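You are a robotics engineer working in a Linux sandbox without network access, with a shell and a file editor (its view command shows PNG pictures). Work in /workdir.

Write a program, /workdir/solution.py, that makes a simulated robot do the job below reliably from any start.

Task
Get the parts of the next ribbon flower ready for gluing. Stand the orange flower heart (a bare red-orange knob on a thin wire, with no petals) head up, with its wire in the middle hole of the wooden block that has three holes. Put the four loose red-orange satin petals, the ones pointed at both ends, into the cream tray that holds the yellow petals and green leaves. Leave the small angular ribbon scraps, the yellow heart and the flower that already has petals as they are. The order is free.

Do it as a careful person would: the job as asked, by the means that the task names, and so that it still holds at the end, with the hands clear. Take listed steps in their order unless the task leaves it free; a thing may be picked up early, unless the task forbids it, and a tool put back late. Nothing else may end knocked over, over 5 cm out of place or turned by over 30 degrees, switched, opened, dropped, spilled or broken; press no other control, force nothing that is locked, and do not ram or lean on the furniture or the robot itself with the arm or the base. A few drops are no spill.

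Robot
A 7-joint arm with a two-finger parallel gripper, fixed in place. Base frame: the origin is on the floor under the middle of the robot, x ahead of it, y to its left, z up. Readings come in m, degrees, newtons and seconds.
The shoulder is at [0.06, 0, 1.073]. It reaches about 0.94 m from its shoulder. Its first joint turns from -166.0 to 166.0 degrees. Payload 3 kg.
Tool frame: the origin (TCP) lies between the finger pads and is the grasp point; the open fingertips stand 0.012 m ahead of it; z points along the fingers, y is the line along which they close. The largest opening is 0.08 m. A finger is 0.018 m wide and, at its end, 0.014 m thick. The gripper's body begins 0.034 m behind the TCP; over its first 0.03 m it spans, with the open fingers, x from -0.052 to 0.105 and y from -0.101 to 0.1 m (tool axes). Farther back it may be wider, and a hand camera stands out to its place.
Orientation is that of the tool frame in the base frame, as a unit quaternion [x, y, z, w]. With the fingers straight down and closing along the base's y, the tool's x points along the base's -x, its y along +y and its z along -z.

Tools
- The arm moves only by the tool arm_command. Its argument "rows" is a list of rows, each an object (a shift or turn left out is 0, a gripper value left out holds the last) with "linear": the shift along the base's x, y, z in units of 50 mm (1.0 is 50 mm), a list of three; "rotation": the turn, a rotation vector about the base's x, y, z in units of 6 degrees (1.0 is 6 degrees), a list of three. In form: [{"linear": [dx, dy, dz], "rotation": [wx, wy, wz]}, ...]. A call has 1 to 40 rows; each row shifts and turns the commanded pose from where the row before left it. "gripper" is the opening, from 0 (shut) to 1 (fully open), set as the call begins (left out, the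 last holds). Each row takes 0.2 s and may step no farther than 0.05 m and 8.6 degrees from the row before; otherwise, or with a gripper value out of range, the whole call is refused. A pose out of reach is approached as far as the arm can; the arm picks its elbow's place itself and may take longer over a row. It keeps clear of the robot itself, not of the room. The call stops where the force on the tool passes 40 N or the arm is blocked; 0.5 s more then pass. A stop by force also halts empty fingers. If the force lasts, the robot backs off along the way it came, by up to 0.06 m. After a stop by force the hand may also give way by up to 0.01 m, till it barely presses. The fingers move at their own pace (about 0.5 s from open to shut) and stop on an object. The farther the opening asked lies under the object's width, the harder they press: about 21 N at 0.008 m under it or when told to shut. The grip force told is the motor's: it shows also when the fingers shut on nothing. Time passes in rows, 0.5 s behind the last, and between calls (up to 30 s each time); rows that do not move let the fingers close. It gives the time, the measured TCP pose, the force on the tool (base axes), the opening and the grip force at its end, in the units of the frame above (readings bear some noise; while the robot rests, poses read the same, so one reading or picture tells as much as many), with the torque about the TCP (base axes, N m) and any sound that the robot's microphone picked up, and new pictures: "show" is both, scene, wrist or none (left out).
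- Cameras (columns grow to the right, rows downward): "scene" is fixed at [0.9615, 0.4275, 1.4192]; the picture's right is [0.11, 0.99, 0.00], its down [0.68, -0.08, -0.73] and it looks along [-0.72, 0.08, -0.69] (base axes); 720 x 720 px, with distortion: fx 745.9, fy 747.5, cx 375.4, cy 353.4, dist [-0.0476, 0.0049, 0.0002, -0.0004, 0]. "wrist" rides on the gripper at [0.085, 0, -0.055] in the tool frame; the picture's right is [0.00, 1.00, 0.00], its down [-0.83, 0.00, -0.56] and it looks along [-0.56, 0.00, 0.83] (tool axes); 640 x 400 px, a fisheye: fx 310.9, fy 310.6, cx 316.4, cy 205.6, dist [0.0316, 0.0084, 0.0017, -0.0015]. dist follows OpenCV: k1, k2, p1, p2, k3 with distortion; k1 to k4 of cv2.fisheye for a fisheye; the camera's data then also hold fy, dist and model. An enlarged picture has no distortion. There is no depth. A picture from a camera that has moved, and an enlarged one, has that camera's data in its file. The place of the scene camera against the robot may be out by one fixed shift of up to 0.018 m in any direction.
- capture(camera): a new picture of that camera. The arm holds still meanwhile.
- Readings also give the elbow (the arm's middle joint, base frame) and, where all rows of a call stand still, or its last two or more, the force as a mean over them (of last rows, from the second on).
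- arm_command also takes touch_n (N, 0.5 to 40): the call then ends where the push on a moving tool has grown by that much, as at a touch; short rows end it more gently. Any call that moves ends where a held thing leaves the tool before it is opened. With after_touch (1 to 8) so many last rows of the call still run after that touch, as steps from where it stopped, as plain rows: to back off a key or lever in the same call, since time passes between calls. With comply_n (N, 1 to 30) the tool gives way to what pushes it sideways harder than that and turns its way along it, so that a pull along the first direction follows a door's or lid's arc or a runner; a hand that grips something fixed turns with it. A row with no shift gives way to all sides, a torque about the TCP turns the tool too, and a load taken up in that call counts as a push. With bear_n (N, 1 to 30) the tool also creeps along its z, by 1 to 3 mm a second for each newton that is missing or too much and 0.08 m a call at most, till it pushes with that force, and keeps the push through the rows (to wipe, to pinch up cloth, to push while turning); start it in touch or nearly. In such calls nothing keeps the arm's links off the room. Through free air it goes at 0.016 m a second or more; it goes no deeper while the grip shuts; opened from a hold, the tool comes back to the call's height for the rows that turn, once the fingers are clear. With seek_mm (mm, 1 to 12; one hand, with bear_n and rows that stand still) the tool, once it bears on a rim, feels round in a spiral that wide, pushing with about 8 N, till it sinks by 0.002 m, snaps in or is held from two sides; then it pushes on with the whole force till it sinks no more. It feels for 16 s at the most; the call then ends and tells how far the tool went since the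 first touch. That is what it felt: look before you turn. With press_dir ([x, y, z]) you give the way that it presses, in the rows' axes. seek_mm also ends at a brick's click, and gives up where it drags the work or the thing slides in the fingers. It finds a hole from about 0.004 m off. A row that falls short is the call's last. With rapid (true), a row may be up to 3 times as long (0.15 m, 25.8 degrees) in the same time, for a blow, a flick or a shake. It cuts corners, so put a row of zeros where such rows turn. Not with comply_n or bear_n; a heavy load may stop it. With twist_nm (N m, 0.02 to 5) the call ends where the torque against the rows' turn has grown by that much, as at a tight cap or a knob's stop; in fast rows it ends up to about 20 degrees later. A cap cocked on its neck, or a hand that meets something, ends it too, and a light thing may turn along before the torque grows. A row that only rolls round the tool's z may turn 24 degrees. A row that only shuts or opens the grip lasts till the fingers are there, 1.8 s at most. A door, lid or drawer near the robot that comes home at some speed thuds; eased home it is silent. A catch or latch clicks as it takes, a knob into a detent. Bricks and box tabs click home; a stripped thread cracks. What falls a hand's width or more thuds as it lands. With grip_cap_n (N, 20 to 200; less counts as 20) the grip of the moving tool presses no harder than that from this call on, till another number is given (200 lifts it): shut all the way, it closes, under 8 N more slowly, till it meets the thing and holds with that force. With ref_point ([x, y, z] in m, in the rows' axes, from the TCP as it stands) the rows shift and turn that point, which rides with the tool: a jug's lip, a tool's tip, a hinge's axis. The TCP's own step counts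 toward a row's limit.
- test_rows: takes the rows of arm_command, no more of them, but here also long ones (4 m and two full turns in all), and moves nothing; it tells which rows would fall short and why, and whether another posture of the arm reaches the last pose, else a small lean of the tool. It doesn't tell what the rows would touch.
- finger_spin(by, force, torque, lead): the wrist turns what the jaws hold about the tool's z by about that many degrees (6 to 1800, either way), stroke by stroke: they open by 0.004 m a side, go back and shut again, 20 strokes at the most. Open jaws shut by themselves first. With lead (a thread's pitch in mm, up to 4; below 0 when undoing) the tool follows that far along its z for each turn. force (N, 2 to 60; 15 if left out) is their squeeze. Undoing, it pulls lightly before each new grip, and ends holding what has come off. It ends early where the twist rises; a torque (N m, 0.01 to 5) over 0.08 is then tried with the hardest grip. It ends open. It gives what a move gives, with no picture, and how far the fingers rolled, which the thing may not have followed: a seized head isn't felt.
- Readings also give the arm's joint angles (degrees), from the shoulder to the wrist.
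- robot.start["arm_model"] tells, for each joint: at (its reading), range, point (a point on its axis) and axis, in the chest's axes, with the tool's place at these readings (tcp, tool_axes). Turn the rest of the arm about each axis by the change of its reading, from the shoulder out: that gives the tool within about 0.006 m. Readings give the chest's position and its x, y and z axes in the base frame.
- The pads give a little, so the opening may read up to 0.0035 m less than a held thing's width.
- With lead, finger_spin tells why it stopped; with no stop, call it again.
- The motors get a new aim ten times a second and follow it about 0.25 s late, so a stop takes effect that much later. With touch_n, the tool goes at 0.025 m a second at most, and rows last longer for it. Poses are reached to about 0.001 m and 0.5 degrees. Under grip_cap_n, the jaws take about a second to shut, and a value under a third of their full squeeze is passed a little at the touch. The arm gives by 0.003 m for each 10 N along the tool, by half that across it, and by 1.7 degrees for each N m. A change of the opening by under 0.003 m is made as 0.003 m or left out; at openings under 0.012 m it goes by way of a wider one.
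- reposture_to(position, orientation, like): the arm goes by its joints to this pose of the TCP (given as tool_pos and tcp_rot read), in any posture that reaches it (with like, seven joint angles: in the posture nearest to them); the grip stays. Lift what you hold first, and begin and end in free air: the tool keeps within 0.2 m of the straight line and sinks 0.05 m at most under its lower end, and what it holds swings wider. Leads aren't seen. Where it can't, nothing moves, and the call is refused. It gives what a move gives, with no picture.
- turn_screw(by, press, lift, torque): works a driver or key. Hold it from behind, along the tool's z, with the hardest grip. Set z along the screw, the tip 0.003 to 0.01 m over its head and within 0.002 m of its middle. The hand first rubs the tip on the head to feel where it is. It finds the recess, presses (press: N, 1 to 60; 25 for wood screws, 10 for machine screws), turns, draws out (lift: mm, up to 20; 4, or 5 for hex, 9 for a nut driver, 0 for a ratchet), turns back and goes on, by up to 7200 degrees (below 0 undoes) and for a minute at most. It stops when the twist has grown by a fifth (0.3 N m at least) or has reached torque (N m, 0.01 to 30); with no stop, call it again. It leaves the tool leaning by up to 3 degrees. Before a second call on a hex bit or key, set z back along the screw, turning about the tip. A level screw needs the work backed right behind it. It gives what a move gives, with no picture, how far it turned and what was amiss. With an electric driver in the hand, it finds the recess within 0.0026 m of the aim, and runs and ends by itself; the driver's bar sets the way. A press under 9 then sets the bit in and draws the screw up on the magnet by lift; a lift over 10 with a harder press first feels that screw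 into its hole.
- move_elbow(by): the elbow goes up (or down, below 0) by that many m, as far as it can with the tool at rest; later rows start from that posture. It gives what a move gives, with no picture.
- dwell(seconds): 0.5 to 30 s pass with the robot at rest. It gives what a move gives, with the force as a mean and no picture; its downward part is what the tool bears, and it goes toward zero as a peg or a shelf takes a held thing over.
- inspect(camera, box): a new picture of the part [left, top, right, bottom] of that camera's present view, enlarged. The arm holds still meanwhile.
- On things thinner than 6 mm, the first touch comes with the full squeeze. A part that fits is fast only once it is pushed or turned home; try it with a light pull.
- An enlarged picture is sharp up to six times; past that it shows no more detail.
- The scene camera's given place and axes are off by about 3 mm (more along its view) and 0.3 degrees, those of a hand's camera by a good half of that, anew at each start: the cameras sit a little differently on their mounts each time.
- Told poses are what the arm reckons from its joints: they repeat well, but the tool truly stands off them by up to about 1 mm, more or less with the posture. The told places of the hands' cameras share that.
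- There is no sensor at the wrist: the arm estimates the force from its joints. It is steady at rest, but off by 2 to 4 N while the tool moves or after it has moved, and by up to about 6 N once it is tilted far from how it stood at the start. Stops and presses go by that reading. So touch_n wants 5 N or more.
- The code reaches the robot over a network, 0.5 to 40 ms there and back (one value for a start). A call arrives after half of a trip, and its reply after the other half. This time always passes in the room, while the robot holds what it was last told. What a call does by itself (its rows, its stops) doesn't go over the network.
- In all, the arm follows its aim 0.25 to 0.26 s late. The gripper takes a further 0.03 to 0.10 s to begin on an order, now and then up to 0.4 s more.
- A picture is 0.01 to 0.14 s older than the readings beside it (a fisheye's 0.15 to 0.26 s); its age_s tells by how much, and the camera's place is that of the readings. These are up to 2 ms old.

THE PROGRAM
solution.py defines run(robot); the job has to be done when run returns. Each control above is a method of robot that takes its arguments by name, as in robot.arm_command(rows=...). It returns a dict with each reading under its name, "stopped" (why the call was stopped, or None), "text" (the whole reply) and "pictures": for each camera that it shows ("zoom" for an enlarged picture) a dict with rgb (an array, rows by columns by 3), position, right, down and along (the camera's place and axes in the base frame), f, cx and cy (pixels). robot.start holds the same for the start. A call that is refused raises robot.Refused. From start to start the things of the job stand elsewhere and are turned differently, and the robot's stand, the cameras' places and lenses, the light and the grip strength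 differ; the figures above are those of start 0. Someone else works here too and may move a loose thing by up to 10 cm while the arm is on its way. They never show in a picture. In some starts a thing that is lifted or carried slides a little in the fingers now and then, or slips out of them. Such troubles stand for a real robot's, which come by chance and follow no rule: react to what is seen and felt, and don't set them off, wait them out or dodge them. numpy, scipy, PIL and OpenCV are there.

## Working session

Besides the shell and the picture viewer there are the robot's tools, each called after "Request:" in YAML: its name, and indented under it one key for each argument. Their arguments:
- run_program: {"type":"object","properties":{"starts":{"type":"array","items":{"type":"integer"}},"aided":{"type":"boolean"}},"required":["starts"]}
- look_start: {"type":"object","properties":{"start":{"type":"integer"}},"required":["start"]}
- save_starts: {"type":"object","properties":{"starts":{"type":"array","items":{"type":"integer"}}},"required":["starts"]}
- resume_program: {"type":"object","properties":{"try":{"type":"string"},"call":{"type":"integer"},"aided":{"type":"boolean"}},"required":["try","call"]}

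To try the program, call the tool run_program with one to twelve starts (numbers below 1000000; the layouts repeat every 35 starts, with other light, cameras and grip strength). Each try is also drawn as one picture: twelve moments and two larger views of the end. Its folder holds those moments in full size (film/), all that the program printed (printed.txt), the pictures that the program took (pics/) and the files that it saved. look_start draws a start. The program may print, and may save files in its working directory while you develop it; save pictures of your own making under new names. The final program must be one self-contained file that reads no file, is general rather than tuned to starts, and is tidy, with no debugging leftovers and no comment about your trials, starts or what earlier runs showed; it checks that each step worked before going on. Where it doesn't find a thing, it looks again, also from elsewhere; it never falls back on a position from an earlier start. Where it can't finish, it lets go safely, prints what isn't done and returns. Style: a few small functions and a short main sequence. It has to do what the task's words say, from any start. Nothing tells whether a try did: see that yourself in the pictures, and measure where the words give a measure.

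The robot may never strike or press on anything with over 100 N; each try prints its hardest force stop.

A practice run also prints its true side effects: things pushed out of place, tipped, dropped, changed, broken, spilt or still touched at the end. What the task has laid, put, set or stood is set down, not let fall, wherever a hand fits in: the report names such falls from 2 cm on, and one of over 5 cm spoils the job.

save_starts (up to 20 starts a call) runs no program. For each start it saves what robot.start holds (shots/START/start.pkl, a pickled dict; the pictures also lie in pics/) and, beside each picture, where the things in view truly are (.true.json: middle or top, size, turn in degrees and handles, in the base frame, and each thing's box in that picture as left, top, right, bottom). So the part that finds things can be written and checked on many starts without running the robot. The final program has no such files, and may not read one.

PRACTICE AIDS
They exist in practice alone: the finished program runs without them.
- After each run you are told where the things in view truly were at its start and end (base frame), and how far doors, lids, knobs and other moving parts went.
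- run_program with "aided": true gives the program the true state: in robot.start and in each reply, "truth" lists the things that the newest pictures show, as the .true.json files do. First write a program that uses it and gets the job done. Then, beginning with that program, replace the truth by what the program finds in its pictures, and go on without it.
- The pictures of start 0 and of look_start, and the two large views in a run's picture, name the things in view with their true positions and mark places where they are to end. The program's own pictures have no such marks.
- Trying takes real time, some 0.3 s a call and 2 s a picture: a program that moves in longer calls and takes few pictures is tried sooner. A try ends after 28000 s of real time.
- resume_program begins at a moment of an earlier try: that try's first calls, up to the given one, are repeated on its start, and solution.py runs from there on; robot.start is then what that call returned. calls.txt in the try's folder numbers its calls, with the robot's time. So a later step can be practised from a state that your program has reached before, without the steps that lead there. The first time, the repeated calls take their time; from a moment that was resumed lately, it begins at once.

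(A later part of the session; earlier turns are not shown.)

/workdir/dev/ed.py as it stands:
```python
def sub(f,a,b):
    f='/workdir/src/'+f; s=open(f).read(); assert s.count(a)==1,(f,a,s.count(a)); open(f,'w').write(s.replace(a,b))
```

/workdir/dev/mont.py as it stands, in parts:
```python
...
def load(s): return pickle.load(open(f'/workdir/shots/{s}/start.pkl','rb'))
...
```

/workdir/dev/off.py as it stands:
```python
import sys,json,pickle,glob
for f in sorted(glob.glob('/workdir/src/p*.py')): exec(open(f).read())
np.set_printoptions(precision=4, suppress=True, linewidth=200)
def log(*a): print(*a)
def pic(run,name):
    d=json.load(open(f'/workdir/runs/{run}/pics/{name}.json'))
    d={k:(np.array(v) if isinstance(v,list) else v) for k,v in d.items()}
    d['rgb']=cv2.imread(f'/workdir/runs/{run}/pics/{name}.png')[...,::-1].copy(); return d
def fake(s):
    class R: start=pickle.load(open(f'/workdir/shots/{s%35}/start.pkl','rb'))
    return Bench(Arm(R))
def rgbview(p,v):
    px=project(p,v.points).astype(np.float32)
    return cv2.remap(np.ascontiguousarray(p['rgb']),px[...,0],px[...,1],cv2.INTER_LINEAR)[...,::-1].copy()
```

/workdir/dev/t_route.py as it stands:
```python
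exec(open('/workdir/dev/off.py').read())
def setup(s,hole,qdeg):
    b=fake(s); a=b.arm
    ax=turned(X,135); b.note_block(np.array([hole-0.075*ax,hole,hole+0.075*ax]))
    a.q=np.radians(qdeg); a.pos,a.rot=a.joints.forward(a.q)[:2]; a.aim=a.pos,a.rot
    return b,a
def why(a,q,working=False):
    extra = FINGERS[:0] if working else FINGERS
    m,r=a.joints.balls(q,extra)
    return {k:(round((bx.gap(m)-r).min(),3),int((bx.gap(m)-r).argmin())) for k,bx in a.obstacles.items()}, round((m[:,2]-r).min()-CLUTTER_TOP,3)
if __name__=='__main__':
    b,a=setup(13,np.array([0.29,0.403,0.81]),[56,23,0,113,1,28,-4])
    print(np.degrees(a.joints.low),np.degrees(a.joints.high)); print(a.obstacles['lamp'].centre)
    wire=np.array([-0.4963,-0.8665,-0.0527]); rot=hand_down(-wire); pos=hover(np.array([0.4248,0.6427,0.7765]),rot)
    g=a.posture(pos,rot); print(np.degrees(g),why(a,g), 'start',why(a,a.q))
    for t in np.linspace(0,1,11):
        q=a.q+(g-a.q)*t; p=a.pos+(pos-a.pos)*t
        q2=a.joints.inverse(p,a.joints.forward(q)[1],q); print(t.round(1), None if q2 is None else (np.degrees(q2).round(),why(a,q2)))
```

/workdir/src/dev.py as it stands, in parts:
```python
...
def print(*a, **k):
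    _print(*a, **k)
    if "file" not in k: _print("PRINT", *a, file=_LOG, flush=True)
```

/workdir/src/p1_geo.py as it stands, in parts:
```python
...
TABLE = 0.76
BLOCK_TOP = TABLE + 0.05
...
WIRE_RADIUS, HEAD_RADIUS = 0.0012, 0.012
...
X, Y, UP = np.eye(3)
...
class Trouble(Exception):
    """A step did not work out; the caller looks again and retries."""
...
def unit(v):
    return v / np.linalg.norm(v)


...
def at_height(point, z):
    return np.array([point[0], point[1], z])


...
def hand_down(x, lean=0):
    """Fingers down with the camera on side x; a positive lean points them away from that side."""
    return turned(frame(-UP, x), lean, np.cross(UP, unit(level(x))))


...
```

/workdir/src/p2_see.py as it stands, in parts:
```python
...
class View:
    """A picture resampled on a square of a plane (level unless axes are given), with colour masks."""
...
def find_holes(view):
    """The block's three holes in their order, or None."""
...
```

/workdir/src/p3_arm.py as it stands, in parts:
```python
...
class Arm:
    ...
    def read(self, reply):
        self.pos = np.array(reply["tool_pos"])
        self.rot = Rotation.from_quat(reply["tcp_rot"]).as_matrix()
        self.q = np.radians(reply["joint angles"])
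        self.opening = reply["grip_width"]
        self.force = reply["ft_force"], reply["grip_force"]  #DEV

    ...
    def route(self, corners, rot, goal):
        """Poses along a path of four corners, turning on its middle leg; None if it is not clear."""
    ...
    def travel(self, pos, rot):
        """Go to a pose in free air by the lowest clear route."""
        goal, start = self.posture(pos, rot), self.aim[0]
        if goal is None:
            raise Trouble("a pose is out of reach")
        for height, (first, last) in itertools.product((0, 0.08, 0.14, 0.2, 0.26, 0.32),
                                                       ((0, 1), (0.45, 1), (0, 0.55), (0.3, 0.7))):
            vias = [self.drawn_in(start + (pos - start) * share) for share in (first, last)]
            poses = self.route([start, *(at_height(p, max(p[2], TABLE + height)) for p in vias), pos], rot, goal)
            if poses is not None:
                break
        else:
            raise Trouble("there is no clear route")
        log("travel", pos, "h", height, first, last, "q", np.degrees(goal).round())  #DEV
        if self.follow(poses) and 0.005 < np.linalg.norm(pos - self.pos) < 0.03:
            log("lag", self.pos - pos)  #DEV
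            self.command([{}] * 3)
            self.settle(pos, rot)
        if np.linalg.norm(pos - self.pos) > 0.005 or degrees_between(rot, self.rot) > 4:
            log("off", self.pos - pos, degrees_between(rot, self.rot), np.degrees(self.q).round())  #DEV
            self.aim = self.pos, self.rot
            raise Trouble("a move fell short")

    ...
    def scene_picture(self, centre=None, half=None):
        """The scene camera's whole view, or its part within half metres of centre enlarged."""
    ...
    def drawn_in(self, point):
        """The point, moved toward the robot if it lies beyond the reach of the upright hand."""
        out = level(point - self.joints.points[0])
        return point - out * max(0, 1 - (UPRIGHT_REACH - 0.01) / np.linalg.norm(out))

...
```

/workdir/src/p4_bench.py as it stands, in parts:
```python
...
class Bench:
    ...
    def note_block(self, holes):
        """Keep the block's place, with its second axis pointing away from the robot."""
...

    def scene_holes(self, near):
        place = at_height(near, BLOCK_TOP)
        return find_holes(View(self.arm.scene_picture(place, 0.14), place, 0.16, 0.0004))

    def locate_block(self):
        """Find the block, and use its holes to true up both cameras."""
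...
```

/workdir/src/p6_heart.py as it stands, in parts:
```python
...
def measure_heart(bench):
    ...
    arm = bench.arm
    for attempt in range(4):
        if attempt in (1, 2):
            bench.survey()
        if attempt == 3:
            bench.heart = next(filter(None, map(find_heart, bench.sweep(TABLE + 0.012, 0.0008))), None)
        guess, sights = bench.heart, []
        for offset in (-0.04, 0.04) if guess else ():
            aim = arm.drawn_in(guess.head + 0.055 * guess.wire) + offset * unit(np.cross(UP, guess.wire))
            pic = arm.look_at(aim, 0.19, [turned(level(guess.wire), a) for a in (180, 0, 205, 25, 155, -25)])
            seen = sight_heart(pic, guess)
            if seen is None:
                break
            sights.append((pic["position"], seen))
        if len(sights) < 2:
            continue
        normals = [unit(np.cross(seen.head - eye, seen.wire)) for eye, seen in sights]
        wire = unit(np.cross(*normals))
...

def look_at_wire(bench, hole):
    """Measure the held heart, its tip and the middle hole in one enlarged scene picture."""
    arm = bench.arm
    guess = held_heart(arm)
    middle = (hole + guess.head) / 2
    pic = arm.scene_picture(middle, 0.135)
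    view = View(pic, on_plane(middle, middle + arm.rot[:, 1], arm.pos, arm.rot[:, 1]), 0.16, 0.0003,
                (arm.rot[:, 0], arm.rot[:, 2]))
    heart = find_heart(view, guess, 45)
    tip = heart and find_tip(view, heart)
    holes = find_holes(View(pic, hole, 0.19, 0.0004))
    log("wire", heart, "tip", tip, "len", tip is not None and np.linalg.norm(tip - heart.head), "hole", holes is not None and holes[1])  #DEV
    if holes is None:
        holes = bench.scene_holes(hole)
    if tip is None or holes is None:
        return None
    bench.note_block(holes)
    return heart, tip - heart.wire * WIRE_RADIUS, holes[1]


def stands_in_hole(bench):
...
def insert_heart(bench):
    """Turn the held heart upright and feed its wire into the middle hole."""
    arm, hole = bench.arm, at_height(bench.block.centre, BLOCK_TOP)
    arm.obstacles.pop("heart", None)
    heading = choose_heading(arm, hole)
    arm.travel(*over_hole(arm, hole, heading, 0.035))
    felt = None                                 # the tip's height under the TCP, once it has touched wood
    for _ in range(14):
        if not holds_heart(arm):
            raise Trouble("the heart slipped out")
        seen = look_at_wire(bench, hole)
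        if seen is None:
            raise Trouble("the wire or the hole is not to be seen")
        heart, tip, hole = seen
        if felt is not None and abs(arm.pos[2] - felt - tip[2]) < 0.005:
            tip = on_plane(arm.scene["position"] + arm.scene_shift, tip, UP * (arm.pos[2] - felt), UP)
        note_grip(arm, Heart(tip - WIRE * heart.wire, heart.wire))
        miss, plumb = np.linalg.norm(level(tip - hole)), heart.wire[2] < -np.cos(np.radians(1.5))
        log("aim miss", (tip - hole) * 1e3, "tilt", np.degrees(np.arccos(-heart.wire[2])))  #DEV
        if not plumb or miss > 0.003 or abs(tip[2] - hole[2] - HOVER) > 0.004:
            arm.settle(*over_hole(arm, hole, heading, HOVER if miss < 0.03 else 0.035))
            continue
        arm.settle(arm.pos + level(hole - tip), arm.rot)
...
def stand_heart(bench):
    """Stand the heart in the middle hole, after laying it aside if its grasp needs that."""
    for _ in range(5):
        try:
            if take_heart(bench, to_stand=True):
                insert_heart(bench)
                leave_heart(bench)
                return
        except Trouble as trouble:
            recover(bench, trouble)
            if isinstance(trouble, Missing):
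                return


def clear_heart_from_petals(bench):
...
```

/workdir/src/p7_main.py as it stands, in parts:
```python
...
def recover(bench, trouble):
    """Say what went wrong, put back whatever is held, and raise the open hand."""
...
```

View /tmp/a.png

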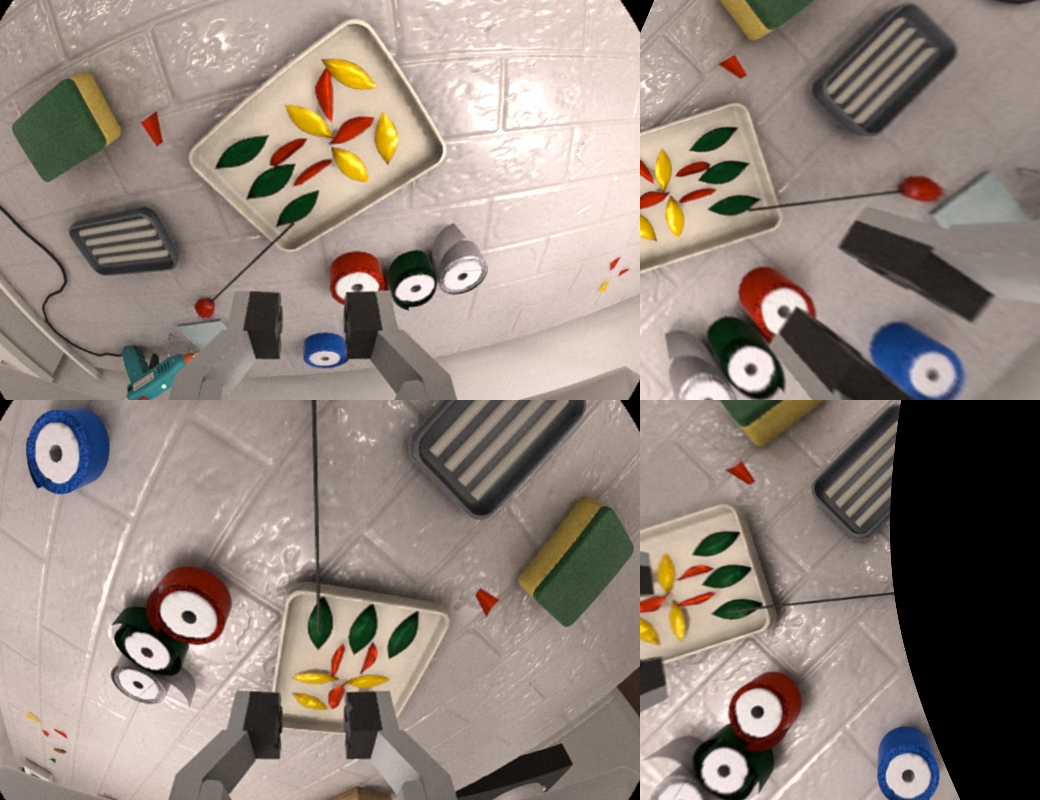

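```bash
cd /workdir && python3 - <<'EOF'
exec(open('/workdir/dev/ed.py').read())
f='p3_arm.py'
sub(f,'''        for height, (first, last) in itertools.product((0, 0.08, 0.14, 0.2, 0.26, 0.32),
                                                       ((0, 1), (0.45, 1), (0, 0.55), (0.3, 0.7))):
            vias = [self.drawn_in(start + (pos - start) * share) for share in (first, last)]
            poses = self.route([start, *(at_height(p, max(p[2], TABLE + height)) for p in vias), pos], rot, goal)
            if poses is not None:
''','''        heights = [None, min(start[2], pos[2]), *(TABLE + np.arange(0.08, 0.33, 0.06))]
        for height, shares in itertools.product(heights, ((0, 1), (0.45, 1), (0, 0.55), (0.3, 0.7))):
            vias = [self.drawn_in(start + (pos - start) * share) for share in shares]
            poses = self.route([start, *(at_height(p, height or p[2]) for p in vias), pos], rot, goal)
            if poses is not None:
''')
sub(f,'''"h", height, first, last,''','''"h", height, shares,''')
f='p4_bench.py'
sub(f,'''    def scene_holes(self, near):
        place = at_height(near, BLOCK_TOP)
        return find_holes(View(self.arm.scene_picture(place, 0.14), place, 0.16, 0.0004))
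''','''    def scene_holes(self, about, half=0.14):
        place = at_height(about, BLOCK_TOP)
        return find_holes(View(self.arm.scene_picture(place, half), place, half + 0.02, 0.0004))
''')
f='p6_heart.py'
sub(f,'''            aim = arm.drawn_in(guess.head + 0.055 * guess.wire) + offset * unit(np.cross(UP, guess.wire))
''','''            middle, across = guess.head + 0.055 * guess.wire, unit(np.cross(UP, guess.wire))
            aim = middle + across * (offset + (arm.drawn_in(middle) - middle) @ across)
''')
sub(f,'''def look_at_wire(bench, hole):
    """Measure the held heart, its tip and the middle hole in one enlarged scene picture."""
''','''def look_at_wire(bench, hole, confirmed):
    """Measure the held heart, its tip and the middle hole; the wire may hide a confirmed hole."""
''')
sub(f,'''    if holes is None:
        holes = bench.scene_holes(hole)
    if tip is None or holes is None:
        return None
    bench.note_block(holes)
    return heart, tip - heart.wire * WIRE_RADIUS, holes[1]
''','''    if holes is None:
        holes = bench.scene_holes(hole, 0.22)
    if tip is None or holes is None and not confirmed:
        raise Trouble("the wire or the hole is not to be seen")
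    if holes is not None:
        bench.note_block(holes)
    return heart, tip - heart.wire * WIRE_RADIUS, at_height(bench.block.centre, BLOCK_TOP)
''')
sub(f,'''    for _ in range(14):
''','''    for looks in range(14):
''')
sub(f,'''        seen = look_at_wire(bench, hole)
        if seen is None:
            raise Trouble("the wire or the hole is not to be seen")
        heart, tip, hole = seen
''','''        heart, tip, hole = look_at_wire(bench, hole, confirmed=looks > 0)
''')
sub(f,'''    for _ in range(5):
        try:
            if take_heart''','''    troubled = False
    for _ in range(5):
        try:
            if troubled:
                troubled = False
                bench.locate_block()
            if take_heart''')
sub(f,'''            recover(bench, trouble)
            if isinstance(trouble, Missing):
                return
''','''            recover(bench, trouble)
            troubled = True
            if isinstance(trouble, Missing):
                return
''')
EOF
./build.sh; cat >> dev/t_route.py <<'EOF'
    class Rb:
        pass
    a.follow=lambda poses,**k: (print('poses',len(poses)),setattr(a,'pos',poses[-1][0]),setattr(a,'rot',poses[-1][1]))[0]
    a.travel(pos,rot)
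    a.q=g; a.aim=pos,rot
    a.travel(np.array([0.4199,0.5537,0.9284]),hand_down(wire*(1,1,0)))
EOF
python3 dev/t_route.py | tail -4; python3 - <<'EOF'
exec(open('/workdir/dev/off.py').read())
import os
fs=sorted(glob.glob('/workdir/runs/018_start44/pics/*_zoom.png'))
out=[f for f in fs if cv2.imread(f).shape[0]==720]
print([os.path.basename(f) for f in out][-14:])
EOF
```

```text
1338 solution.py
travel [0.4248 0.6427 0.8145] h 0.8145 (0, 1) q [  60.   53.   -0.   77.    0.   51. -180.]
poses 50
travel [0.4199 0.5537 0.9284] h 0.8145 (0, 1) q [ 57.  28.   0. 101.  -0.  51.  -3.]
poses 51
['002_zoom.png', '012_zoom.png', '014_zoom.png', '015_zoom.png', '016_zoom.png', '017_zoom.png', '224_zoom.png', '227_zoom.png', '228_zoom.png', '261_zoom.png', '263_zoom.png', '265_zoom.png', '275_zoom.png']
```

Request:
run_program:
  starts: [83,94,81,67,37,50]

```text
start 83: the program ran to its end; ended at 681 s after 349 calls; force stops 0; side effects: none; picture: runs/019_start83/film.png
truly, at the start (base frame, m): flower heart middle [0.393, 0.563, 0.775], turned -141.0 degrees; centre flower stand hole top [0.29, 0.403, 0.772], turned 45.0 degrees; ribbon petal middle [0.584, 0.548, 0.761], its own corners [[0.596, 0.552, 0.76], [0.578, 0.557, 0.761], [0.573, 0.546, 0.761], [0.593, 0.54, 0.761]], 100% lying open; petal tray top [0.493, 0.448, 0.764], turned -160.0 degrees; ribbon petal middle [0.559, 0.616, 0.762], its own corners [[0.549, 0.611, 0.762], [0.555, 0.607, 0.762], [0.578, 0.606, 0.76], [0.549, 0.629, 0.76]], 100% lying open; ribbon petal middle [0.54, 0.556, 0.762], its own corners [[0.531, 0.564, 0.761], [0.538, 0.547, 0.762], [0.548, 0.553, 0.761], [0.542, 0.566, 0.761]], 100% lying open; ribbon petal middle [0.586, 0.582, 0.761], its own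 corners [[0.595, 0.588, 0.762], [0.581, 0.593, 0.761], [0.574, 0.578, 0.76], [0.588, 0.573, 0.76]], 100% lying open; ribbon petal middle [0.485, 0.394, 0.766], its own corners [[0.475, 0.387, 0.766], [0.496, 0.386, 0.765], [0.497, 0.399, 0.765], [0.473, 0.402, 0.764]], 100% lying open; flower stand middle [0.29, 0.403, 0.785], turned 45.0 degrees; ribbon petal middle [0.471, 0.426, 0.766], its own corners [[0.474, 0.437, 0.766], [0.457, 0.427, 0.765], [0.463, 0.415, 0.765], [0.484, 0.426, 0.765]], 100% lying open; ribbon petal middle [0.541, 0.408, 0.766], its own corners [[0.541, 0.419, 0.765], [0.528, 0.403, 0.765], [0.537, 0.395, 0.765], [0.554, 0.412, 0.764]], 100% lying open; petal tray middle [0.493, 0.448, 0.768], turned -160.0 degrees; ribbon petal middle [0.515, 0.446, 0.766], its own corners [[0.509, 0.434, 0.765], [0.529, 0.448, 0.765], [0.522, 0.459, 0.765], [0.505, 0.448, 0.765]], 100% lying open; ribbon leaf middle [0.443, 0.482, 0.766], its own corners [[0.431, 0.492, 0.765], [0.443, 0.465, 0.765], [0.456, 0.472, 0.765], [0.443, 0.498, 0.765]], 100% lying open; ribbon leaf middle [0.476, 0.494, 0.766], its own corners [[0.464, 0.505, 0.765], [0.474, 0.477, 0.765], [0.488, 0.483, 0.765], [0.478, 0.51, 0.765]], 100% lying open; ribbon offcut middle [0.724, 0.232, 0.761], its own corners [[0.706, 0.228, 0.762], [0.724, 0.218, 0.762], [0.737, 0.239, 0.761], [0.73, 0.243, 0.761]], 100% lying open
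truly, at the end (base frame, m): flower heart middle [0.437, 0.662, 0.766], turned -141.0 degrees; centre flower stand hole top [0.29, 0.403, 0.772], turned 45.0 degrees; ribbon petal middle [0.507, 0.473, 0.768], its own corners [[0.518, 0.468, 0.766], [0.506, 0.482, 0.765], [0.498, 0.478, 0.766], [0.511, 0.462, 0.766]], 90% lying open; petal tray top [0.493, 0.448, 0.764], turned -160.0 degrees; ribbon petal middle [0.514, 0.403, 0.768], its own corners [[0.509, 0.395, 0.765], [0.516, 0.396, 0.765], [0.534, 0.41, 0.767], [0.497, 0.404, 0.768]], 100% lying open; ribbon petal middle [0.532, 0.434, 0.768], its own corners [[0.521, 0.431, 0.765], [0.539, 0.431, 0.765], [0.539, 0.437, 0.766], [0.524, 0.437, 0.765]], 77% lying open; ribbon petal middle [0.482, 0.454, 0.768], its own corners [[0.491, 0.451, 0.767], [0.484, 0.464, 0.765], [0.472, 0.46, 0.768], [0.479, 0.448, 0.764]], 93% lying open; ribbon petal middle [0.485, 0.394, 0.766], its own corners [[0.475, 0.387, 0.766], [0.496, 0.386, 0.765], [0.497, 0.399, 0.765], [0.473, 0.402, 0.764]], 100% lying open; flower stand middle [0.29, 0.403, 0.785], turned 45.0 degrees; ribbon petal middle [0.471, 0.426, 0.766], its own corners [[0.474, 0.437, 0.766], [0.457, 0.427, 0.765], [0.463, 0.415, 0.765], [0.484, 0.426, 0.765]], 100% lying open; ribbon petal middle [0.541, 0.408, 0.766], its own corners [[0.542, 0.419, 0.765], [0.528, 0.403, 0.765], [0.537, 0.395, 0.765], [0.554, 0.412, 0.764]], 100% lying open; petal tray middle [0.493, 0.448, 0.768], turned -160.0 degrees; ribbon petal middle [0.516, 0.446, 0.766], its own corners [[0.509, 0.434, 0.765], [0.529, 0.448, 0.765], [0.522, 0.459, 0.765], [0.505, 0.448, 0.765]], 100% lying open; ribbon leaf middle [0.444, 0.482, 0.766], its own corners [[0.431, 0.492, 0.765], [0.444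, 0.466, 0.765], [0.456, 0.472, 0.765], [0.443, 0.498, 0.765]], 100% lying open; ribbon leaf middle [0.476, 0.494, 0.766], its own corners [[0.465, 0.505, 0.765], [0.474, 0.477, 0.765], [0.489, 0.482, 0.765], [0.479, 0.51, 0.765]], 100% lying open; ribbon offcut middle [0.724, 0.232, 0.761], its own corners [[0.706, 0.228, 0.762], [0.724, 0.218, 0.762], [0.737, 0.239, 0.761], [0.73, 0.243, 0.761]], 100% lying open
truly, parts that move: lamp head turns from 0 (shut) to 55 (open) degrees: -2.6 at the start, -2.6 to -2.6 on the way, -2.6 at the end
Looking again: there is no clear route
Looking again: there is no clear route
Looking again: there is no clear route
Looking again: there is no clear route
Looking again: there is no clear route
Looking again: there is no clear route
Looking again: there is no clear route
Looking again: there is no clear route
Looking again: there is no clear route
Looking again: there is no clear route
Looking again: there is no clear route
Looking again: there is no clear route
Looking again: there is no clear route
Looking again: there is no clear route
Not done: the heart does not stand in the middle hole.

start 94: the program ran to its end; ended at 321 s after 204 calls; force stops 0; side effects: none; picture: runs/019_start94/film.png
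truly, at the start (base frame, m): flower heart middle [0.497, 0.564, 0.775], turned 153.0 degrees; centre flower stand hole top [0.219, 0.403, 0.772], turned 45.0 degrees; ribbon petal middle [0.513, 0.548, 0.761], its own corners [[0.525, 0.552, 0.76], [0.508, 0.557, 0.761], [0.502, 0.546, 0.761], [0.522, 0.54, 0.761]], 100% lying open; petal tray top [0.428, 0.427, 0.764], turned 132.0 degrees; ribbon petal middle [0.489, 0.616, 0.762], its own corners [[0.478, 0.611, 0.762], [0.484, 0.607, 0.762], [0.508, 0.606, 0.76], [0.478, 0.629, 0.76]], 100% lying open; ribbon petal middle [0.47, 0.556, 0.762], its own corners [[0.46, 0.564, 0.761], [0.468, 0.547, 0.762], [0.478, 0.553, 0.761], [0.472, 0.566, 0.761]], 100% lying open; ribbon petal middle [0.515, 0.582, 0.761], its own corners [[0.524, 0.588, 0.761], [0.51, 0.593, 0.76], [0.504, 0.578, 0.761], [0.517, 0.573, 0.761]], 100% lying open; ribbon petal middle [0.409, 0.367, 0.766], its own corners [[0.42, 0.371, 0.765], [0.4, 0.378, 0.765], [0.396, 0.366, 0.765], [0.418, 0.357, 0.764]], 100% lying open; ribbon petal middle [0.436, 0.405, 0.766], its own corners [[0.422, 0.407, 0.765], [0.442, 0.394, 0.765], [0.45, 0.404, 0.765], [0.433, 0.416, 0.765]], 100% lying open; ribbon offcut middle [0.654, 0.232, 0.761], its own corners [[0.635, 0.228, 0.762], [0.653, 0.218, 0.762], [0.666, 0.239, 0.761], [0.659, 0.243, 0.761]], 100% lying open; sponge middle [0.689, 0.152, 0.776]; ribbon petal middle [0.375, 0.414, 0.766], its own corners [[0.366, 0.42, 0.766], [0.372, 0.4, 0.765], [0.385, 0.405, 0.765], [0.378, 0.428, 0.764]], 100% lying open; petal tray middle [0.428, 0.427, 0.768], turned 132.0 degrees; flower stand middle [0.219, 0.403, 0.785], turned 45.0 degrees; ribbon petal middle [0.4, 0.44, 0.766], its own corners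 [[0.411, 0.44, 0.766], [0.395, 0.452, 0.765], [0.386, 0.442, 0.765], [0.405, 0.427, 0.765]], 100% lying open; ribbon leaf middle [0.488, 0.434, 0.766], its own corners [[0.497, 0.448, 0.764], [0.472, 0.432, 0.765], [0.48, 0.42, 0.767], [0.504, 0.437, 0.765]], 100% lying open
truly, at the end (base frame, m): flower heart middle [0.222, 0.4, 0.864], turned 142.0 degrees; centre flower stand hole top [0.219, 0.403, 0.772], turned 45.0 degrees; ribbon petal middle [0.457, 0.425, 0.767], its own corners [[0.456, 0.413, 0.765], [0.465, 0.429, 0.765], [0.458, 0.436, 0.766], [0.448, 0.418, 0.767]], 93% lying open; petal tray top [0.428, 0.427, 0.764], turned 132.0 degrees; ribbon petal middle [0.416, 0.454, 0.766], its own corners [[0.414, 0.448, 0.773], [0.412, 0.456, 0.772], [0.415, 0.476, 0.765], [0.422, 0.439, 0.765]], 92% lying open; ribbon petal middle [0.433, 0.441, 0.768], its own corners [[0.439, 0.451, 0.767], [0.426, 0.439, 0.764], [0.43, 0.433, 0.766], [0.442, 0.443, 0.765]], 78% lying open; ribbon petal middle [0.395, 0.393, 0.768], its own corners [[0.404, 0.39, 0.766], [0.398, 0.403, 0.765], [0.385, 0.4, 0.768], [0.39, 0.387, 0.764]], 95% lying open; ribbon petal middle [0.409, 0.367, 0.766], its own corners [[0.42, 0.371, 0.765], [0.4, 0.378, 0.765], [0.396, 0.366, 0.765], [0.418, 0.357, 0.764]], 100% lying open; ribbon petal middle [0.436, 0.405, 0.766], its own corners [[0.422, 0.407, 0.765], [0.442, 0.394, 0.765], [0.45, 0.404, 0.765], [0.433, 0.416, 0.765]], 100% lying open; ribbon offcut middle [0.654, 0.232, 0.761], its own corners [[0.635, 0.228, 0.762], [0.653, 0.218, 0.762], [0.666, 0.239, 0.761], [0.659, 0.243, 0.761]], 100% lying open; sponge middle [0.689, 0.152, 0.776]; ribbon petal middle [0.375, 0.414, 0.766], its own corners [[0.366, 0.42, 0.766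], [0.372, 0.4, 0.765], [0.385, 0.405, 0.765], [0.378, 0.428, 0.764]], 100% lying open; petal tray middle [0.428, 0.427, 0.768], turned 132.0 degrees; flower stand middle [0.219, 0.403, 0.785], turned 45.0 degrees; ribbon petal middle [0.4, 0.439, 0.766], its own corners [[0.411, 0.44, 0.766], [0.395, 0.452, 0.765], [0.387, 0.442, 0.765], [0.405, 0.427, 0.765]], 100% lying open; ribbon leaf middle [0.488, 0.434, 0.766], its own corners [[0.497, 0.448, 0.764], [0.472, 0.432, 0.765], [0.481, 0.42, 0.767], [0.505, 0.437, 0.765]], 100% lying open
truly, parts that move: lamp head turns from 0 (shut) to 55 (open) degrees: 0 at the start, 0 to 0 on the way, 0 at the end

start 81: the program ran to its end; ended at 569 s after 323 calls; force stops 0; side effects: none; picture: runs/019_start81/film.png
truly, at the start (base frame, m): flower heart middle [0.782, 0.398, 0.775], turned 93.0 degrees; centre flower stand hole top [0.254, 0.439, 0.772], turned 45.0 degrees; ribbon petal middle [0.549, 0.584, 0.761], its own corners [[0.56, 0.588, 0.76], [0.543, 0.592, 0.761], [0.538, 0.581, 0.761], [0.557, 0.575, 0.761]], 100% lying open; petal tray top [0.629, 0.389, 0.764], turned 72.0 degrees; ribbon petal middle [0.524, 0.651, 0.762], its own corners [[0.513, 0.647, 0.762], [0.52, 0.642, 0.762], [0.543, 0.642, 0.76], [0.513, 0.664, 0.76]], 100% lying open; ribbon petal middle [0.505, 0.591, 0.762], its own corners [[0.496, 0.599, 0.761], [0.503, 0.582, 0.762], [0.513, 0.588, 0.761], [0.507, 0.601, 0.761]], 100% lying open; ribbon petal middle [0.551, 0.618, 0.761], its own corners [[0.56, 0.623, 0.762], [0.545, 0.628, 0.761], [0.539, 0.614, 0.76], [0.552, 0.608, 0.76]], 100% lying open; flower stand middle [0.254, 0.439, 0.785], turned 45.0 degrees; flower heart middle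 [0.225, 0.717, 0.766], turned 45.0 degrees; ribbon petal middle [0.568, 0.375, 0.766], its own corners [[0.576, 0.368, 0.765], [0.572, 0.389, 0.765], [0.56, 0.386, 0.765], [0.563, 0.363, 0.764]], 100% lying open
truly, at the end (base frame, m): flower heart middle [0.261, 0.436, 0.864], turned 14.0 degrees; centre flower stand hole top [0.254, 0.439, 0.772], turned 45.0 degrees; ribbon petal middle [0.635, 0.355, 0.768], its own corners [[0.644, 0.363, 0.766], [0.627, 0.359, 0.765], [0.626, 0.35, 0.766], [0.646, 0.353, 0.766]], 90% lying open; petal tray top [0.629, 0.388, 0.764], turned 71.0 degrees; ribbon petal middle [0.655, 0.408, 0.766], its own corners [[0.647, 0.409, 0.773], [0.654, 0.413, 0.772], [0.675, 0.416, 0.765], [0.643, 0.396, 0.766]], 98% lying open; ribbon petal middle [0.642, 0.39, 0.768], its own corners [[0.631, 0.392, 0.765], [0.648, 0.383, 0.765], [0.65, 0.39, 0.766], [0.637, 0.397, 0.765]], 82% lying open; ribbon petal middle [0.593, 0.385, 0.768], its own corners [[0.599, 0.393, 0.766], [0.584, 0.39, 0.765], [0.584, 0.377, 0.767], [0.598, 0.379, 0.765]], 94% lying open; flower stand middle [0.254, 0.439, 0.785], turned 45.0 degrees; flower heart middle [0.225, 0.717, 0.766], turned 45.0 degrees; ribbon petal middle [0.567, 0.375, 0.766], its own corners [[0.575, 0.367, 0.765], [0.572, 0.388, 0.765], [0.559, 0.386, 0.765], [0.562, 0.362, 0.764]], 100% lying open
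truly, parts that move: lamp head turns from 0 (shut) to 55 (open) degrees: 0 at the start, 0 to 0 on the way, 0 at the end
Looking again: no loose petal is to be seen
Looking again: no loose petal is to be seen
Looking again: there is no room to lay the heart down
Looking again: there is no room to lay the heart down

start 67: the program ran to its end; ended at 287 s after 192 calls; force stops 0; side effects: none; picture: runs/019_start67/film.png
truly, at the start (base frame, m): flower heart middle [0.515, 0.526, 0.775], turned -144.0 degrees; centre flower stand hole top [0.254, 0.439, 0.772], turned 45.0 degrees; ribbon petal middle [0.549, 0.584, 0.761], its own corners [[0.56, 0.588, 0.76], [0.543, 0.592, 0.761], [0.538, 0.581, 0.761], [0.557, 0.575, 0.761]], 100% lying open; petal tray top [0.607, 0.404, 0.764], turned -164.0 degrees; ribbon petal middle [0.524, 0.651, 0.762], its own corners [[0.513, 0.647, 0.762], [0.52, 0.642, 0.762], [0.543, 0.642, 0.76], [0.513, 0.664, 0.76]], 100% lying open; ribbon petal middle [0.505, 0.591, 0.762], its own corners [[0.496, 0.599, 0.761], [0.503, 0.582, 0.762], [0.513, 0.588, 0.761], [0.507, 0.601, 0.761]], 100% lying open; ribbon petal middle [0.551, 0.618, 0.761], its own corners [[0.56, 0.623, 0.762], [0.545, 0.628, 0.761], [0.539, 0.614, 0.76], [0.552, 0.608, 0.76]], 100% lying open; flower stand middle [0.254, 0.439, 0.785], turned 45.0 degrees; flower heart middle [0.225, 0.717, 0.766], turned 45.0 degrees; ribbon leaf middle [0.56, 0.442, 0.766], its own corners [[0.548, 0.453, 0.765], [0.559, 0.425, 0.765], [0.572, 0.431, 0.765], [0.561, 0.458, 0.765]], 100% lying open
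truly, at the end (base frame, m): flower heart middle [0.259, 0.439, 0.864], turned -14.0 degrees; centre flower stand hole top [0.254, 0.439, 0.772], turned 45.0 degrees; ribbon petal middle [0.648, 0.388, 0.768], its own corners [[0.659, 0.392, 0.766], [0.641, 0.393, 0.765], [0.638, 0.386, 0.766], [0.658, 0.384, 0.766]], 87% lying open; petal tray top [0.607, 0.404, 0.764], turned -164.0 degrees; ribbon petal middle [0.589, 0.405, 0.768], its own corners [[0.58, 0.409, 0.765], [0.583, 0.401, 0.765], [0.6, 0.387, 0.768], [0.587, 0.422, 0.768]], 100% lying open; ribbon petal middle [0.625, 0.371, 0.768], its own corners [[0.618, 0.38, 0.765], [0.624, 0.363, 0.765], [0.631, 0.366, 0.765], [0.626, 0.38, 0.765]], 82% lying open; ribbon petal middle [0.617, 0.428, 0.769], its own corners [[0.613, 0.436, 0.766], [0.609, 0.421, 0.765], [0.62, 0.416, 0.768], [0.624, 0.43, 0.764]], 88% lying open; flower stand middle [0.254, 0.439, 0.785], turned 45.0 degrees; flower heart middle [0.225, 0.717, 0.766], turned 45.0 degrees; ribbon leaf middle [0.559, 0.441, 0.766], its own corners [[0.547, 0.452, 0.765], [0.558, 0.425, 0.765], [0.571, 0.43, 0.765], [0.56, 0.457, 0.765]], 100% lying open
truly, parts that move: lamp head turns from 0 (shut) to 55 (open) degrees: 0 at the start, 0 to 0 on the way, 0 at the end

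start 37: the program ran to its end; ended at 297 s after 187 calls; force stops 0; side effects: none; picture: runs/019_start37/film.png
truly, at the start (base frame, m): flower heart middle [0.613, 0.456, 0.775], turned 69.0 degrees; centre flower stand hole top [0.219, 0.474, 0.772], turned 45.0 degrees; ribbon petal middle [0.513, 0.619, 0.761], its own corners [[0.525, 0.623, 0.76], [0.508, 0.627, 0.761], [0.502, 0.616, 0.761], [0.522, 0.611, 0.761]], 100% lying open; petal tray top [0.47, 0.51, 0.764], turned 48.0 degrees; ribbon petal middle [0.489, 0.686, 0.762], its own corners [[0.478, 0.682, 0.762], [0.484, 0.678, 0.762], [0.508, 0.677, 0.76], [0.478, 0.699, 0.76]], 100% lying open; ribbon petal middle [0.47, 0.627, 0.762], its own corners [[0.46, 0.635, 0.761], [0.468, 0.617, 0.762], [0.478, 0.623, 0.761], [0.472, 0.637, 0.761]], 100% lying open; ribbon petal middle [0.515, 0.653, 0.761], its own corners [[0.524, 0.658, 0.762], [0.51, 0.664, 0.761], [0.504, 0.649, 0.76], [0.517, 0.643, 0.76]], 100% lying open; flower stand middle [0.219, 0.474, 0.785], turned 45.0 degrees
truly, at the end (base frame, m): flower heart middle [0.226, 0.475, 0.864], turned 19.0 degrees; centre flower stand hole top [0.219, 0.474, 0.772], turned 45.0 degrees; ribbon petal middle [0.433, 0.534, 0.768], its own corners [[0.436, 0.546, 0.766], [0.424, 0.532, 0.765], [0.429, 0.524, 0.766], [0.443, 0.54, 0.766]], 90% lying open; petal tray top [0.47, 0.51, 0.764], turned 48.0 degrees; ribbon petal middle [0.503, 0.523, 0.767], its own corners [[0.494, 0.529, 0.768], [0.502, 0.531, 0.768], [0.525, 0.525, 0.766], [0.489, 0.516, 0.77]], 90% lying open; ribbon petal middle [0.468, 0.474, 0.767], its own corners [[0.46, 0.482, 0.769], [0.477, 0.474, 0.769], [0.472, 0.467, 0.768], [0.459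, 0.473, 0.768]], 91% lying open; ribbon petal middle [0.487, 0.504, 0.768], its own corners [[0.497, 0.504, 0.766], [0.486, 0.514, 0.765], [0.475, 0.506, 0.767], [0.485, 0.496, 0.764]], 95% lying open; flower stand middle [0.219, 0.474, 0.785], turned 45.0 degrees

start 50: the program ran to its end; ended at 242 s after 166 calls; force stops 0; side effects: none; picture: runs/019_start50/film.png
truly, at the start (base frame, m): flower heart middle [0.404, 0.49, 0.775], turned -112.0 degrees; centre flower stand hole top [0.29, 0.403, 0.772], turned 45.0 degrees; ribbon petal middle [0.584, 0.548, 0.761], its own corners [[0.596, 0.552, 0.76], [0.578, 0.557, 0.761], [0.573, 0.546, 0.761], [0.593, 0.54, 0.761]], 100% lying open; petal tray top [0.546, 0.435, 0.764], turned -132.0 degrees; ribbon petal middle [0.559, 0.616, 0.762], its own corners [[0.549, 0.611, 0.762], [0.555, 0.607, 0.762], [0.578, 0.606, 0.76], [0.549, 0.629, 0.76]], 100% lying open; ribbon petal middle [0.54, 0.556, 0.762], its own corners [[0.531, 0.564, 0.761], [0.538, 0.547, 0.762], [0.548, 0.553, 0.761], [0.542, 0.566, 0.761]], 100% lying open; ribbon petal middle [0.586, 0.582, 0.761], its own corners [[0.595, 0.588, 0.762], [0.581, 0.593, 0.761], [0.574, 0.578, 0.76], [0.588, 0.573, 0.76]], 100% lying open; flower stand middle [0.29, 0.403, 0.785], turned 45.0 degrees; ribbon leaf middle [0.487, 0.442, 0.766], its own corners [[0.471, 0.445, 0.765], [0.495, 0.428, 0.765], [0.503, 0.44, 0.765], [0.479, 0.457, 0.765]], 100% lying open; flower heart middle [0.26, 0.681, 0.766], turned 45.0 degrees; ribbon leaf middle [0.51, 0.468, 0.766], its own corners [[0.495, 0.473, 0.765], [0.516, 0.452, 0.765], [0.526, 0.464, 0.765], [0.505, 0.484, 0.765]], 100% lying open; ribbon leaf middle [0.534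, 0.494, 0.766], its own corners [[0.519, 0.501, 0.764], [0.538, 0.478, 0.765], [0.549, 0.488, 0.767], [0.53, 0.51, 0.765]], 100% lying open; ribbon petal middle [0.537, 0.406, 0.766], its own corners [[0.535, 0.417, 0.766], [0.525, 0.399, 0.766], [0.536, 0.392, 0.765], [0.549, 0.412, 0.765]], 100% lying open; petal tray middle [0.546, 0.435, 0.768], turned -132.0 degrees; ribbon petal middle [0.567, 0.444, 0.766], its own corners [[0.567, 0.431, 0.765], [0.578, 0.452, 0.765], [0.567, 0.458, 0.765], [0.557, 0.44, 0.765]], 100% lying open; ribbon petal middle [0.564, 0.384, 0.766], its own corners [[0.559, 0.373, 0.766], [0.578, 0.382, 0.765], [0.573, 0.394, 0.765], [0.551, 0.385, 0.764]], 100% lying open
truly, at the end (base frame, m): flower heart middle [0.292, 0.405, 0.864], turned 58.0 degrees; centre flower stand hole top [0.29, 0.403, 0.772], turned 45.0 degrees; ribbon petal middle [0.543, 0.455, 0.768], its own corners [[0.554, 0.451, 0.766], [0.541, 0.463, 0.765], [0.533, 0.459, 0.766], [0.548, 0.445, 0.766]], 90% lying open; petal tray top [0.547, 0.435, 0.764], turned -133.0 degrees; ribbon petal middle [0.52, 0.431, 0.768], its own corners [[0.51, 0.431, 0.766], [0.516, 0.426, 0.764], [0.538, 0.419, 0.766], [0.511, 0.445, 0.768]], 95% lying open; ribbon petal middle [0.591, 0.436, 0.767], its own corners [[0.601, 0.433, 0.771], [0.582, 0.433, 0.768], [0.586, 0.441, 0.768], [0.601, 0.439, 0.766]], 82% lying open; ribbon petal middle [0.574, 0.409, 0.768], its own corners [[0.584, 0.406, 0.766], [0.576, 0.419, 0.765], [0.564, 0.414, 0.767], [0.571, 0.402, 0.764]], 91% lying open; flower stand middle [0.29, 0.403, 0.785], turned 45.0 degrees; ribbon leaf middle [0.486, 0.441, 0.766], its own corners [[0.47, 0.444, 0.765], [0.495, 0.427, 0.765], [0.502, 0.439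, 0.765], [0.478, 0.455, 0.765]], 100% lying open; flower heart middle [0.26, 0.681, 0.766], turned 45.0 degrees; ribbon leaf middle [0.51, 0.468, 0.766], its own corners [[0.495, 0.473, 0.765], [0.516, 0.452, 0.765], [0.527, 0.464, 0.765], [0.505, 0.484, 0.765]], 100% lying open; ribbon leaf middle [0.534, 0.494, 0.766], its own corners [[0.519, 0.501, 0.764], [0.538, 0.478, 0.765], [0.549, 0.488, 0.767], [0.529, 0.51, 0.765]], 100% lying open; ribbon petal middle [0.538, 0.406, 0.766], its own corners [[0.536, 0.417, 0.766], [0.525, 0.4, 0.766], [0.536, 0.392, 0.764], [0.55, 0.412, 0.764]], 100% lying open; petal tray middle [0.547, 0.435, 0.768], turned -133.0 degrees; ribbon petal middle [0.567, 0.445, 0.766], its own corners [[0.568, 0.431, 0.765], [0.578, 0.452, 0.765], [0.567, 0.459, 0.765], [0.557, 0.441, 0.765]], 100% lying open; ribbon petal middle [0.564, 0.384, 0.766], its own corners [[0.559, 0.374, 0.766], [0.579, 0.382, 0.765], [0.573, 0.394, 0.765], [0.551, 0.385, 0.764]], 100% lying open
```

```bash
cd /workdir; F='^(tray|areas|in tray|down|hold|held|spot|survey)'; grep -Ev "$F" runs/019_start83/log.txt | awk '/^heart/{p=1} p' | cut -c1-170 | head -20; echo; grep -Ev "^(travel|tray|down|hold|held|spot)" runs/019_start81/log.txt | cut -c1-190 | head -70
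```

```text
heart Heart(head=array([0.352 , 0.6368, 0.7706]), wire=array([ 0.5038, -0.8631,  0.0354])) gap [ 1.1166 -1.9132  0.0784] angle 25.59203394955127
grasp [0.3692 0.6074 0.7778] cost 3.51 serves False dist 0.034733634309543585 lean 0.0
travel [0.4491 0.4436 1.01  ] h None (0, 1) q [ 49.  11.  -0. 114.   0.  55.   0.]
berths 1173
travel [0.3692 0.6074 0.8158] h None (0, 1) q [ 63.  42.   0.  95.   0.  42. -57.]
hover offset 0.0001 shown 0.8
opening 0.0012
lay Heart(head=array([0.3761, 0.7146, 0.772 ]), wire=array([ 0.766 , -0.6428,  0.    ]))
travel [0.402  0.6928 0.8183] h None (0, 1) q [ 64.  60.  -0.  62.  -0.  58. -76.]
stopped stopped in row 10: the arm was blocked; the commanded pose is now the measured one [0.3, -0.6, -0.5]
opening 0.0012
travel [0.3358 0.6638 0.9309] h 0.8130000000000001 (0, 1) q [ 74.  38.  -4.  85. -15.  57.  94.]
lag [-0.0018  0.0035  0.0036]
PRINT Looking again: there is no clear route
travel [0.4164 0.1893 1.0099] h None (0, 1) q [ 28. -20.  -0. 150.   0.  50.  28.]
travel [0.2915 0.4031 0.945 ] h None (0, 1) q [ 60.  -3.  -0. 143.  -0.  40. -75.]
travel [0.2908 0.4038 0.945 ] h None (0, 1) q [ 60.  -3.  -0. 143.  -0.  40. 105.]
wrist shift [ 1.1854 -0.8466]
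travel [0.4164 0.1893 1.0099] h None (0, 1) q [ 28. -20.  -0. 150.   0.  50.  28.]
hole [0.2912 0.4034 0.81  ] scene shift [-2.0745 -2.2512 -2.8148]

wrist shift [ 2.7277 -0.0094]
hole [0.2529 0.4382 0.81  ] scene shift [ 6.3889  2.4653 -9.7961]
survey tray [0.6285 0.3922 0.768 ] heart Heart(head=array([0.861 , 0.3949, 0.77  ]), wire=array([-0.9877,  0.1564,  0.    ])) leads [[0.503, 0.591, 0.762], [0.548, 0.583, 0.762], [0.548, 0.6
areas []
in tray 0
areas [205]
in tray 1
areas [349, 207]
in tray 2
areas [254, 350, 208]
in tray 3
areas [254, 352, 527]
in tray 3
survey tray [0.6297 0.3961 0.768 ] heart Heart(head=array([0.861 , 0.3945, 0.77  ]), wire=array([-0.9875,  0.1579,  0.    ])) leads []
PRINT Looking again: no loose petal is to be seen
areas [258, 351, 524]
in tray 3
survey tray [0.6293 0.3986 0.768 ] heart Heart(head=array([0.861 , 0.3949, 0.77  ]), wire=array([-0.9877,  0.1564,  0.    ])) leads []
lag [ 0.0011  0.0037 -0.0036]
PRINT Looking again: no loose petal is to be seen
areas [258, 352, 530]
in tray 4
heart Heart(head=array([0.8624, 0.3893, 0.7714]), wire=array([-0.9931,  0.1085,  0.044 ])) gap [ 3.1772 -0.3471 -0.1409] angle 26.528548916142665
grasp [0.7672 0.3997 0.7815] cost 4.83 serves False dist 0.09627672670594661 lean 8.000000000000027
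berths 2015
hover offset 0.0001 shown 0.8333333333333334
opening 0.0016
PRINT Looking again: there is no room to lay the heart down
wrist shift [ 2.9109 -0.0036]
hole [0.2531 0.438  0.81  ] scene shift [  6.0318   4.0904 -11.0248]
heart Heart(head=array([0.8638, 0.3867, 0.7707]), wire=array([-0.9928,  0.1129,  0.0399])) gap [ 1.6082 -0.183  -0.0647] angle 22.97541328327013
grasp [0.7686 0.3975 0.7804] cost 4.83 serves False dist 0.09625281992867607 lean 8.000000000000027
berths 1962
hover offset 0.0002 shown 0.85
opening 0.0016
PRINT Looking again: there is no room to lay the heart down
wrist shift [2.6567 0.0234]
hole [0.253  0.4382 0.81  ] scene shift [  5.2627   5.9845 -12.2451]
heart Heart(head=array([0.8622, 0.3865, 0.7721]), wire=array([-0.9923,  0.1178,  0.038 ])) gap [ 0.9201 -0.1092 -0.0352] angle 23.11245769548249
grasp [0.7531 0.3994 0.7822] cost 4.65 serves False dist 0.11039067197637051 lean 0.0
berths 1963
hover offset 0.0002 shown 0.8833333333333333
opening 0.0016
lay Heart(head=array([0.5784, 0.5366, 0.772 ]), wire=array([-1.,  0.,  0.]))
opening 0.0016
heart Heart(head=array([0.5749, 0.5359, 0.7707]), wire=array([-0.9983, -0.0002, -0.0579])) gap [-0.3397 -0.0001 -0.0197] angle 23.62271425682911
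grasp [0.541  0.5359 0.7765] cost 0.51 serves True dist 0.03443078903142321 lean 0.0
hover offset 0.0000 shown 1.0
opening 0.0011
heading (np.float64(0.5145641429635551), -75, np.float64(61.718462144453326), np.float64(0.042776029582688446))
opening 0.0011
wire Heart(head=array([0.2499, 0.4388, 1.016 ]), wire=array([ 0.0015, -0.0074, -1.    ])) tip [0.2502 0.4376 0.846 ] len 0.1700000000000008 hole [0.2531 0.4382 0.81  ]
aim miss [-2.9543 -0.6311 37.2009] tilt 0.431436390137009
opening 0.0011
wire Heart(head=array([0.2532, 0.4381, 0.9876]), wire=array([ 0.001 ,  0.0026, -1.    ])) tip [0.2533 0.4386 0.8178] len 0.16980000000000076 hole [0.2531 0.4386 0.81  ]
aim miss [0.2203 0.0027 9.0478] tilt 0.1572217002663907
stopped stopped in row 34: the force on the tool changed by as much as was asked; the commanded pose now lies on the row's line, as far along as the tool got [-2.6, 1.6, 0.9]
depth 0.0361
standing Heart(head=array([0.2534, 0.4387, 0.9417]), wire=array([-0.01  , -0.0035, -0.9999])) miss 0.0011 out 0.1317
areas [260, 350, 529]
in tray 4
standing Heart(head=array([0.2636, 0.4423, 0.9353]), wire=array([-0.0739, -0.0262, -0.9969])) miss 0.0012 out 0.1258
RESULT 4 True
```

```bash
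cd /workdir && python3 - <<'EOF'
import glob,json,os,numpy as np
for f in sorted(glob.glob('runs/019_start83/pics/*.json')):
    d=json.load(open(f)); n=os.path.basename(f)
    if 175<int(n[:3])<215: print(n,np.round(d['position'],3))
EOF
grep -n "" runs/019_start83/calls.txt | sed -n 125,160p | cut -d: -f2 | tr '\n' ';'
```

```text
179_wrist.json [0.413 0.534 0.871]
181_zoom.json [0.413 0.534 0.834]
184_zoom.json [0.413 0.534 0.872]
202_wrist.json [0.244 0.689 0.962]
205_scene.json [-0.428  0.49   1.727]
206_zoom.json [-0.428  0.49   1.727]
208_wrist.json [0.351 0.342 1.   ]
212_wrist.json [0.229 0.463 0.999]
214_zoom.json [-0.428  0.49   1.727]
125 170.2 s capture;126 175.1 s arm_command;127 175.1 s capture;128 175.2 s capture;129 176.1 s arm_command;130 177.0 s arm_command;131 178.0 s arm_command;132 180.7 s arm_command;133 181.6 s arm_command;134 182.5 s arm_command;135 183.5 s arm_command;136 184.6 s arm_command;137 184.6 s inspect;138 186.0 s arm_command;139 192.9 s arm_command;140 192.9 s capture;141 197.1 s arm_command;142 197.2 s capture;143 199.6 s arm_command;144 199.6 s capture;145 204.6 s arm_command;146 204.6 s capture;147 206.6 s arm_command;148 210.5 s arm_command;149 211.5 s arm_command;150 212.4 s arm_command;151 213.3 s arm_command;152 213.3 s capture;153 216.2 s arm_command;154 216.2 s inspect;155 218.1 s arm_command;156 219.6 s arm_command;157 219.7 s inspect;158 222.2 s arm_command;159 223.1 s arm_command;160 224.0 s arm_command;
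```

```bash
cd /workdir && cat > solution.py <<'EOF'
def run(robot):
    s=robot.start
    print(s["text"][:900])
    robot.capture(camera="scene")
    print(robot.test_rows(rows=[{"linear":[0.2,0.5,0]}])["text"][:600])
EOF
```

```text
(no output)
```

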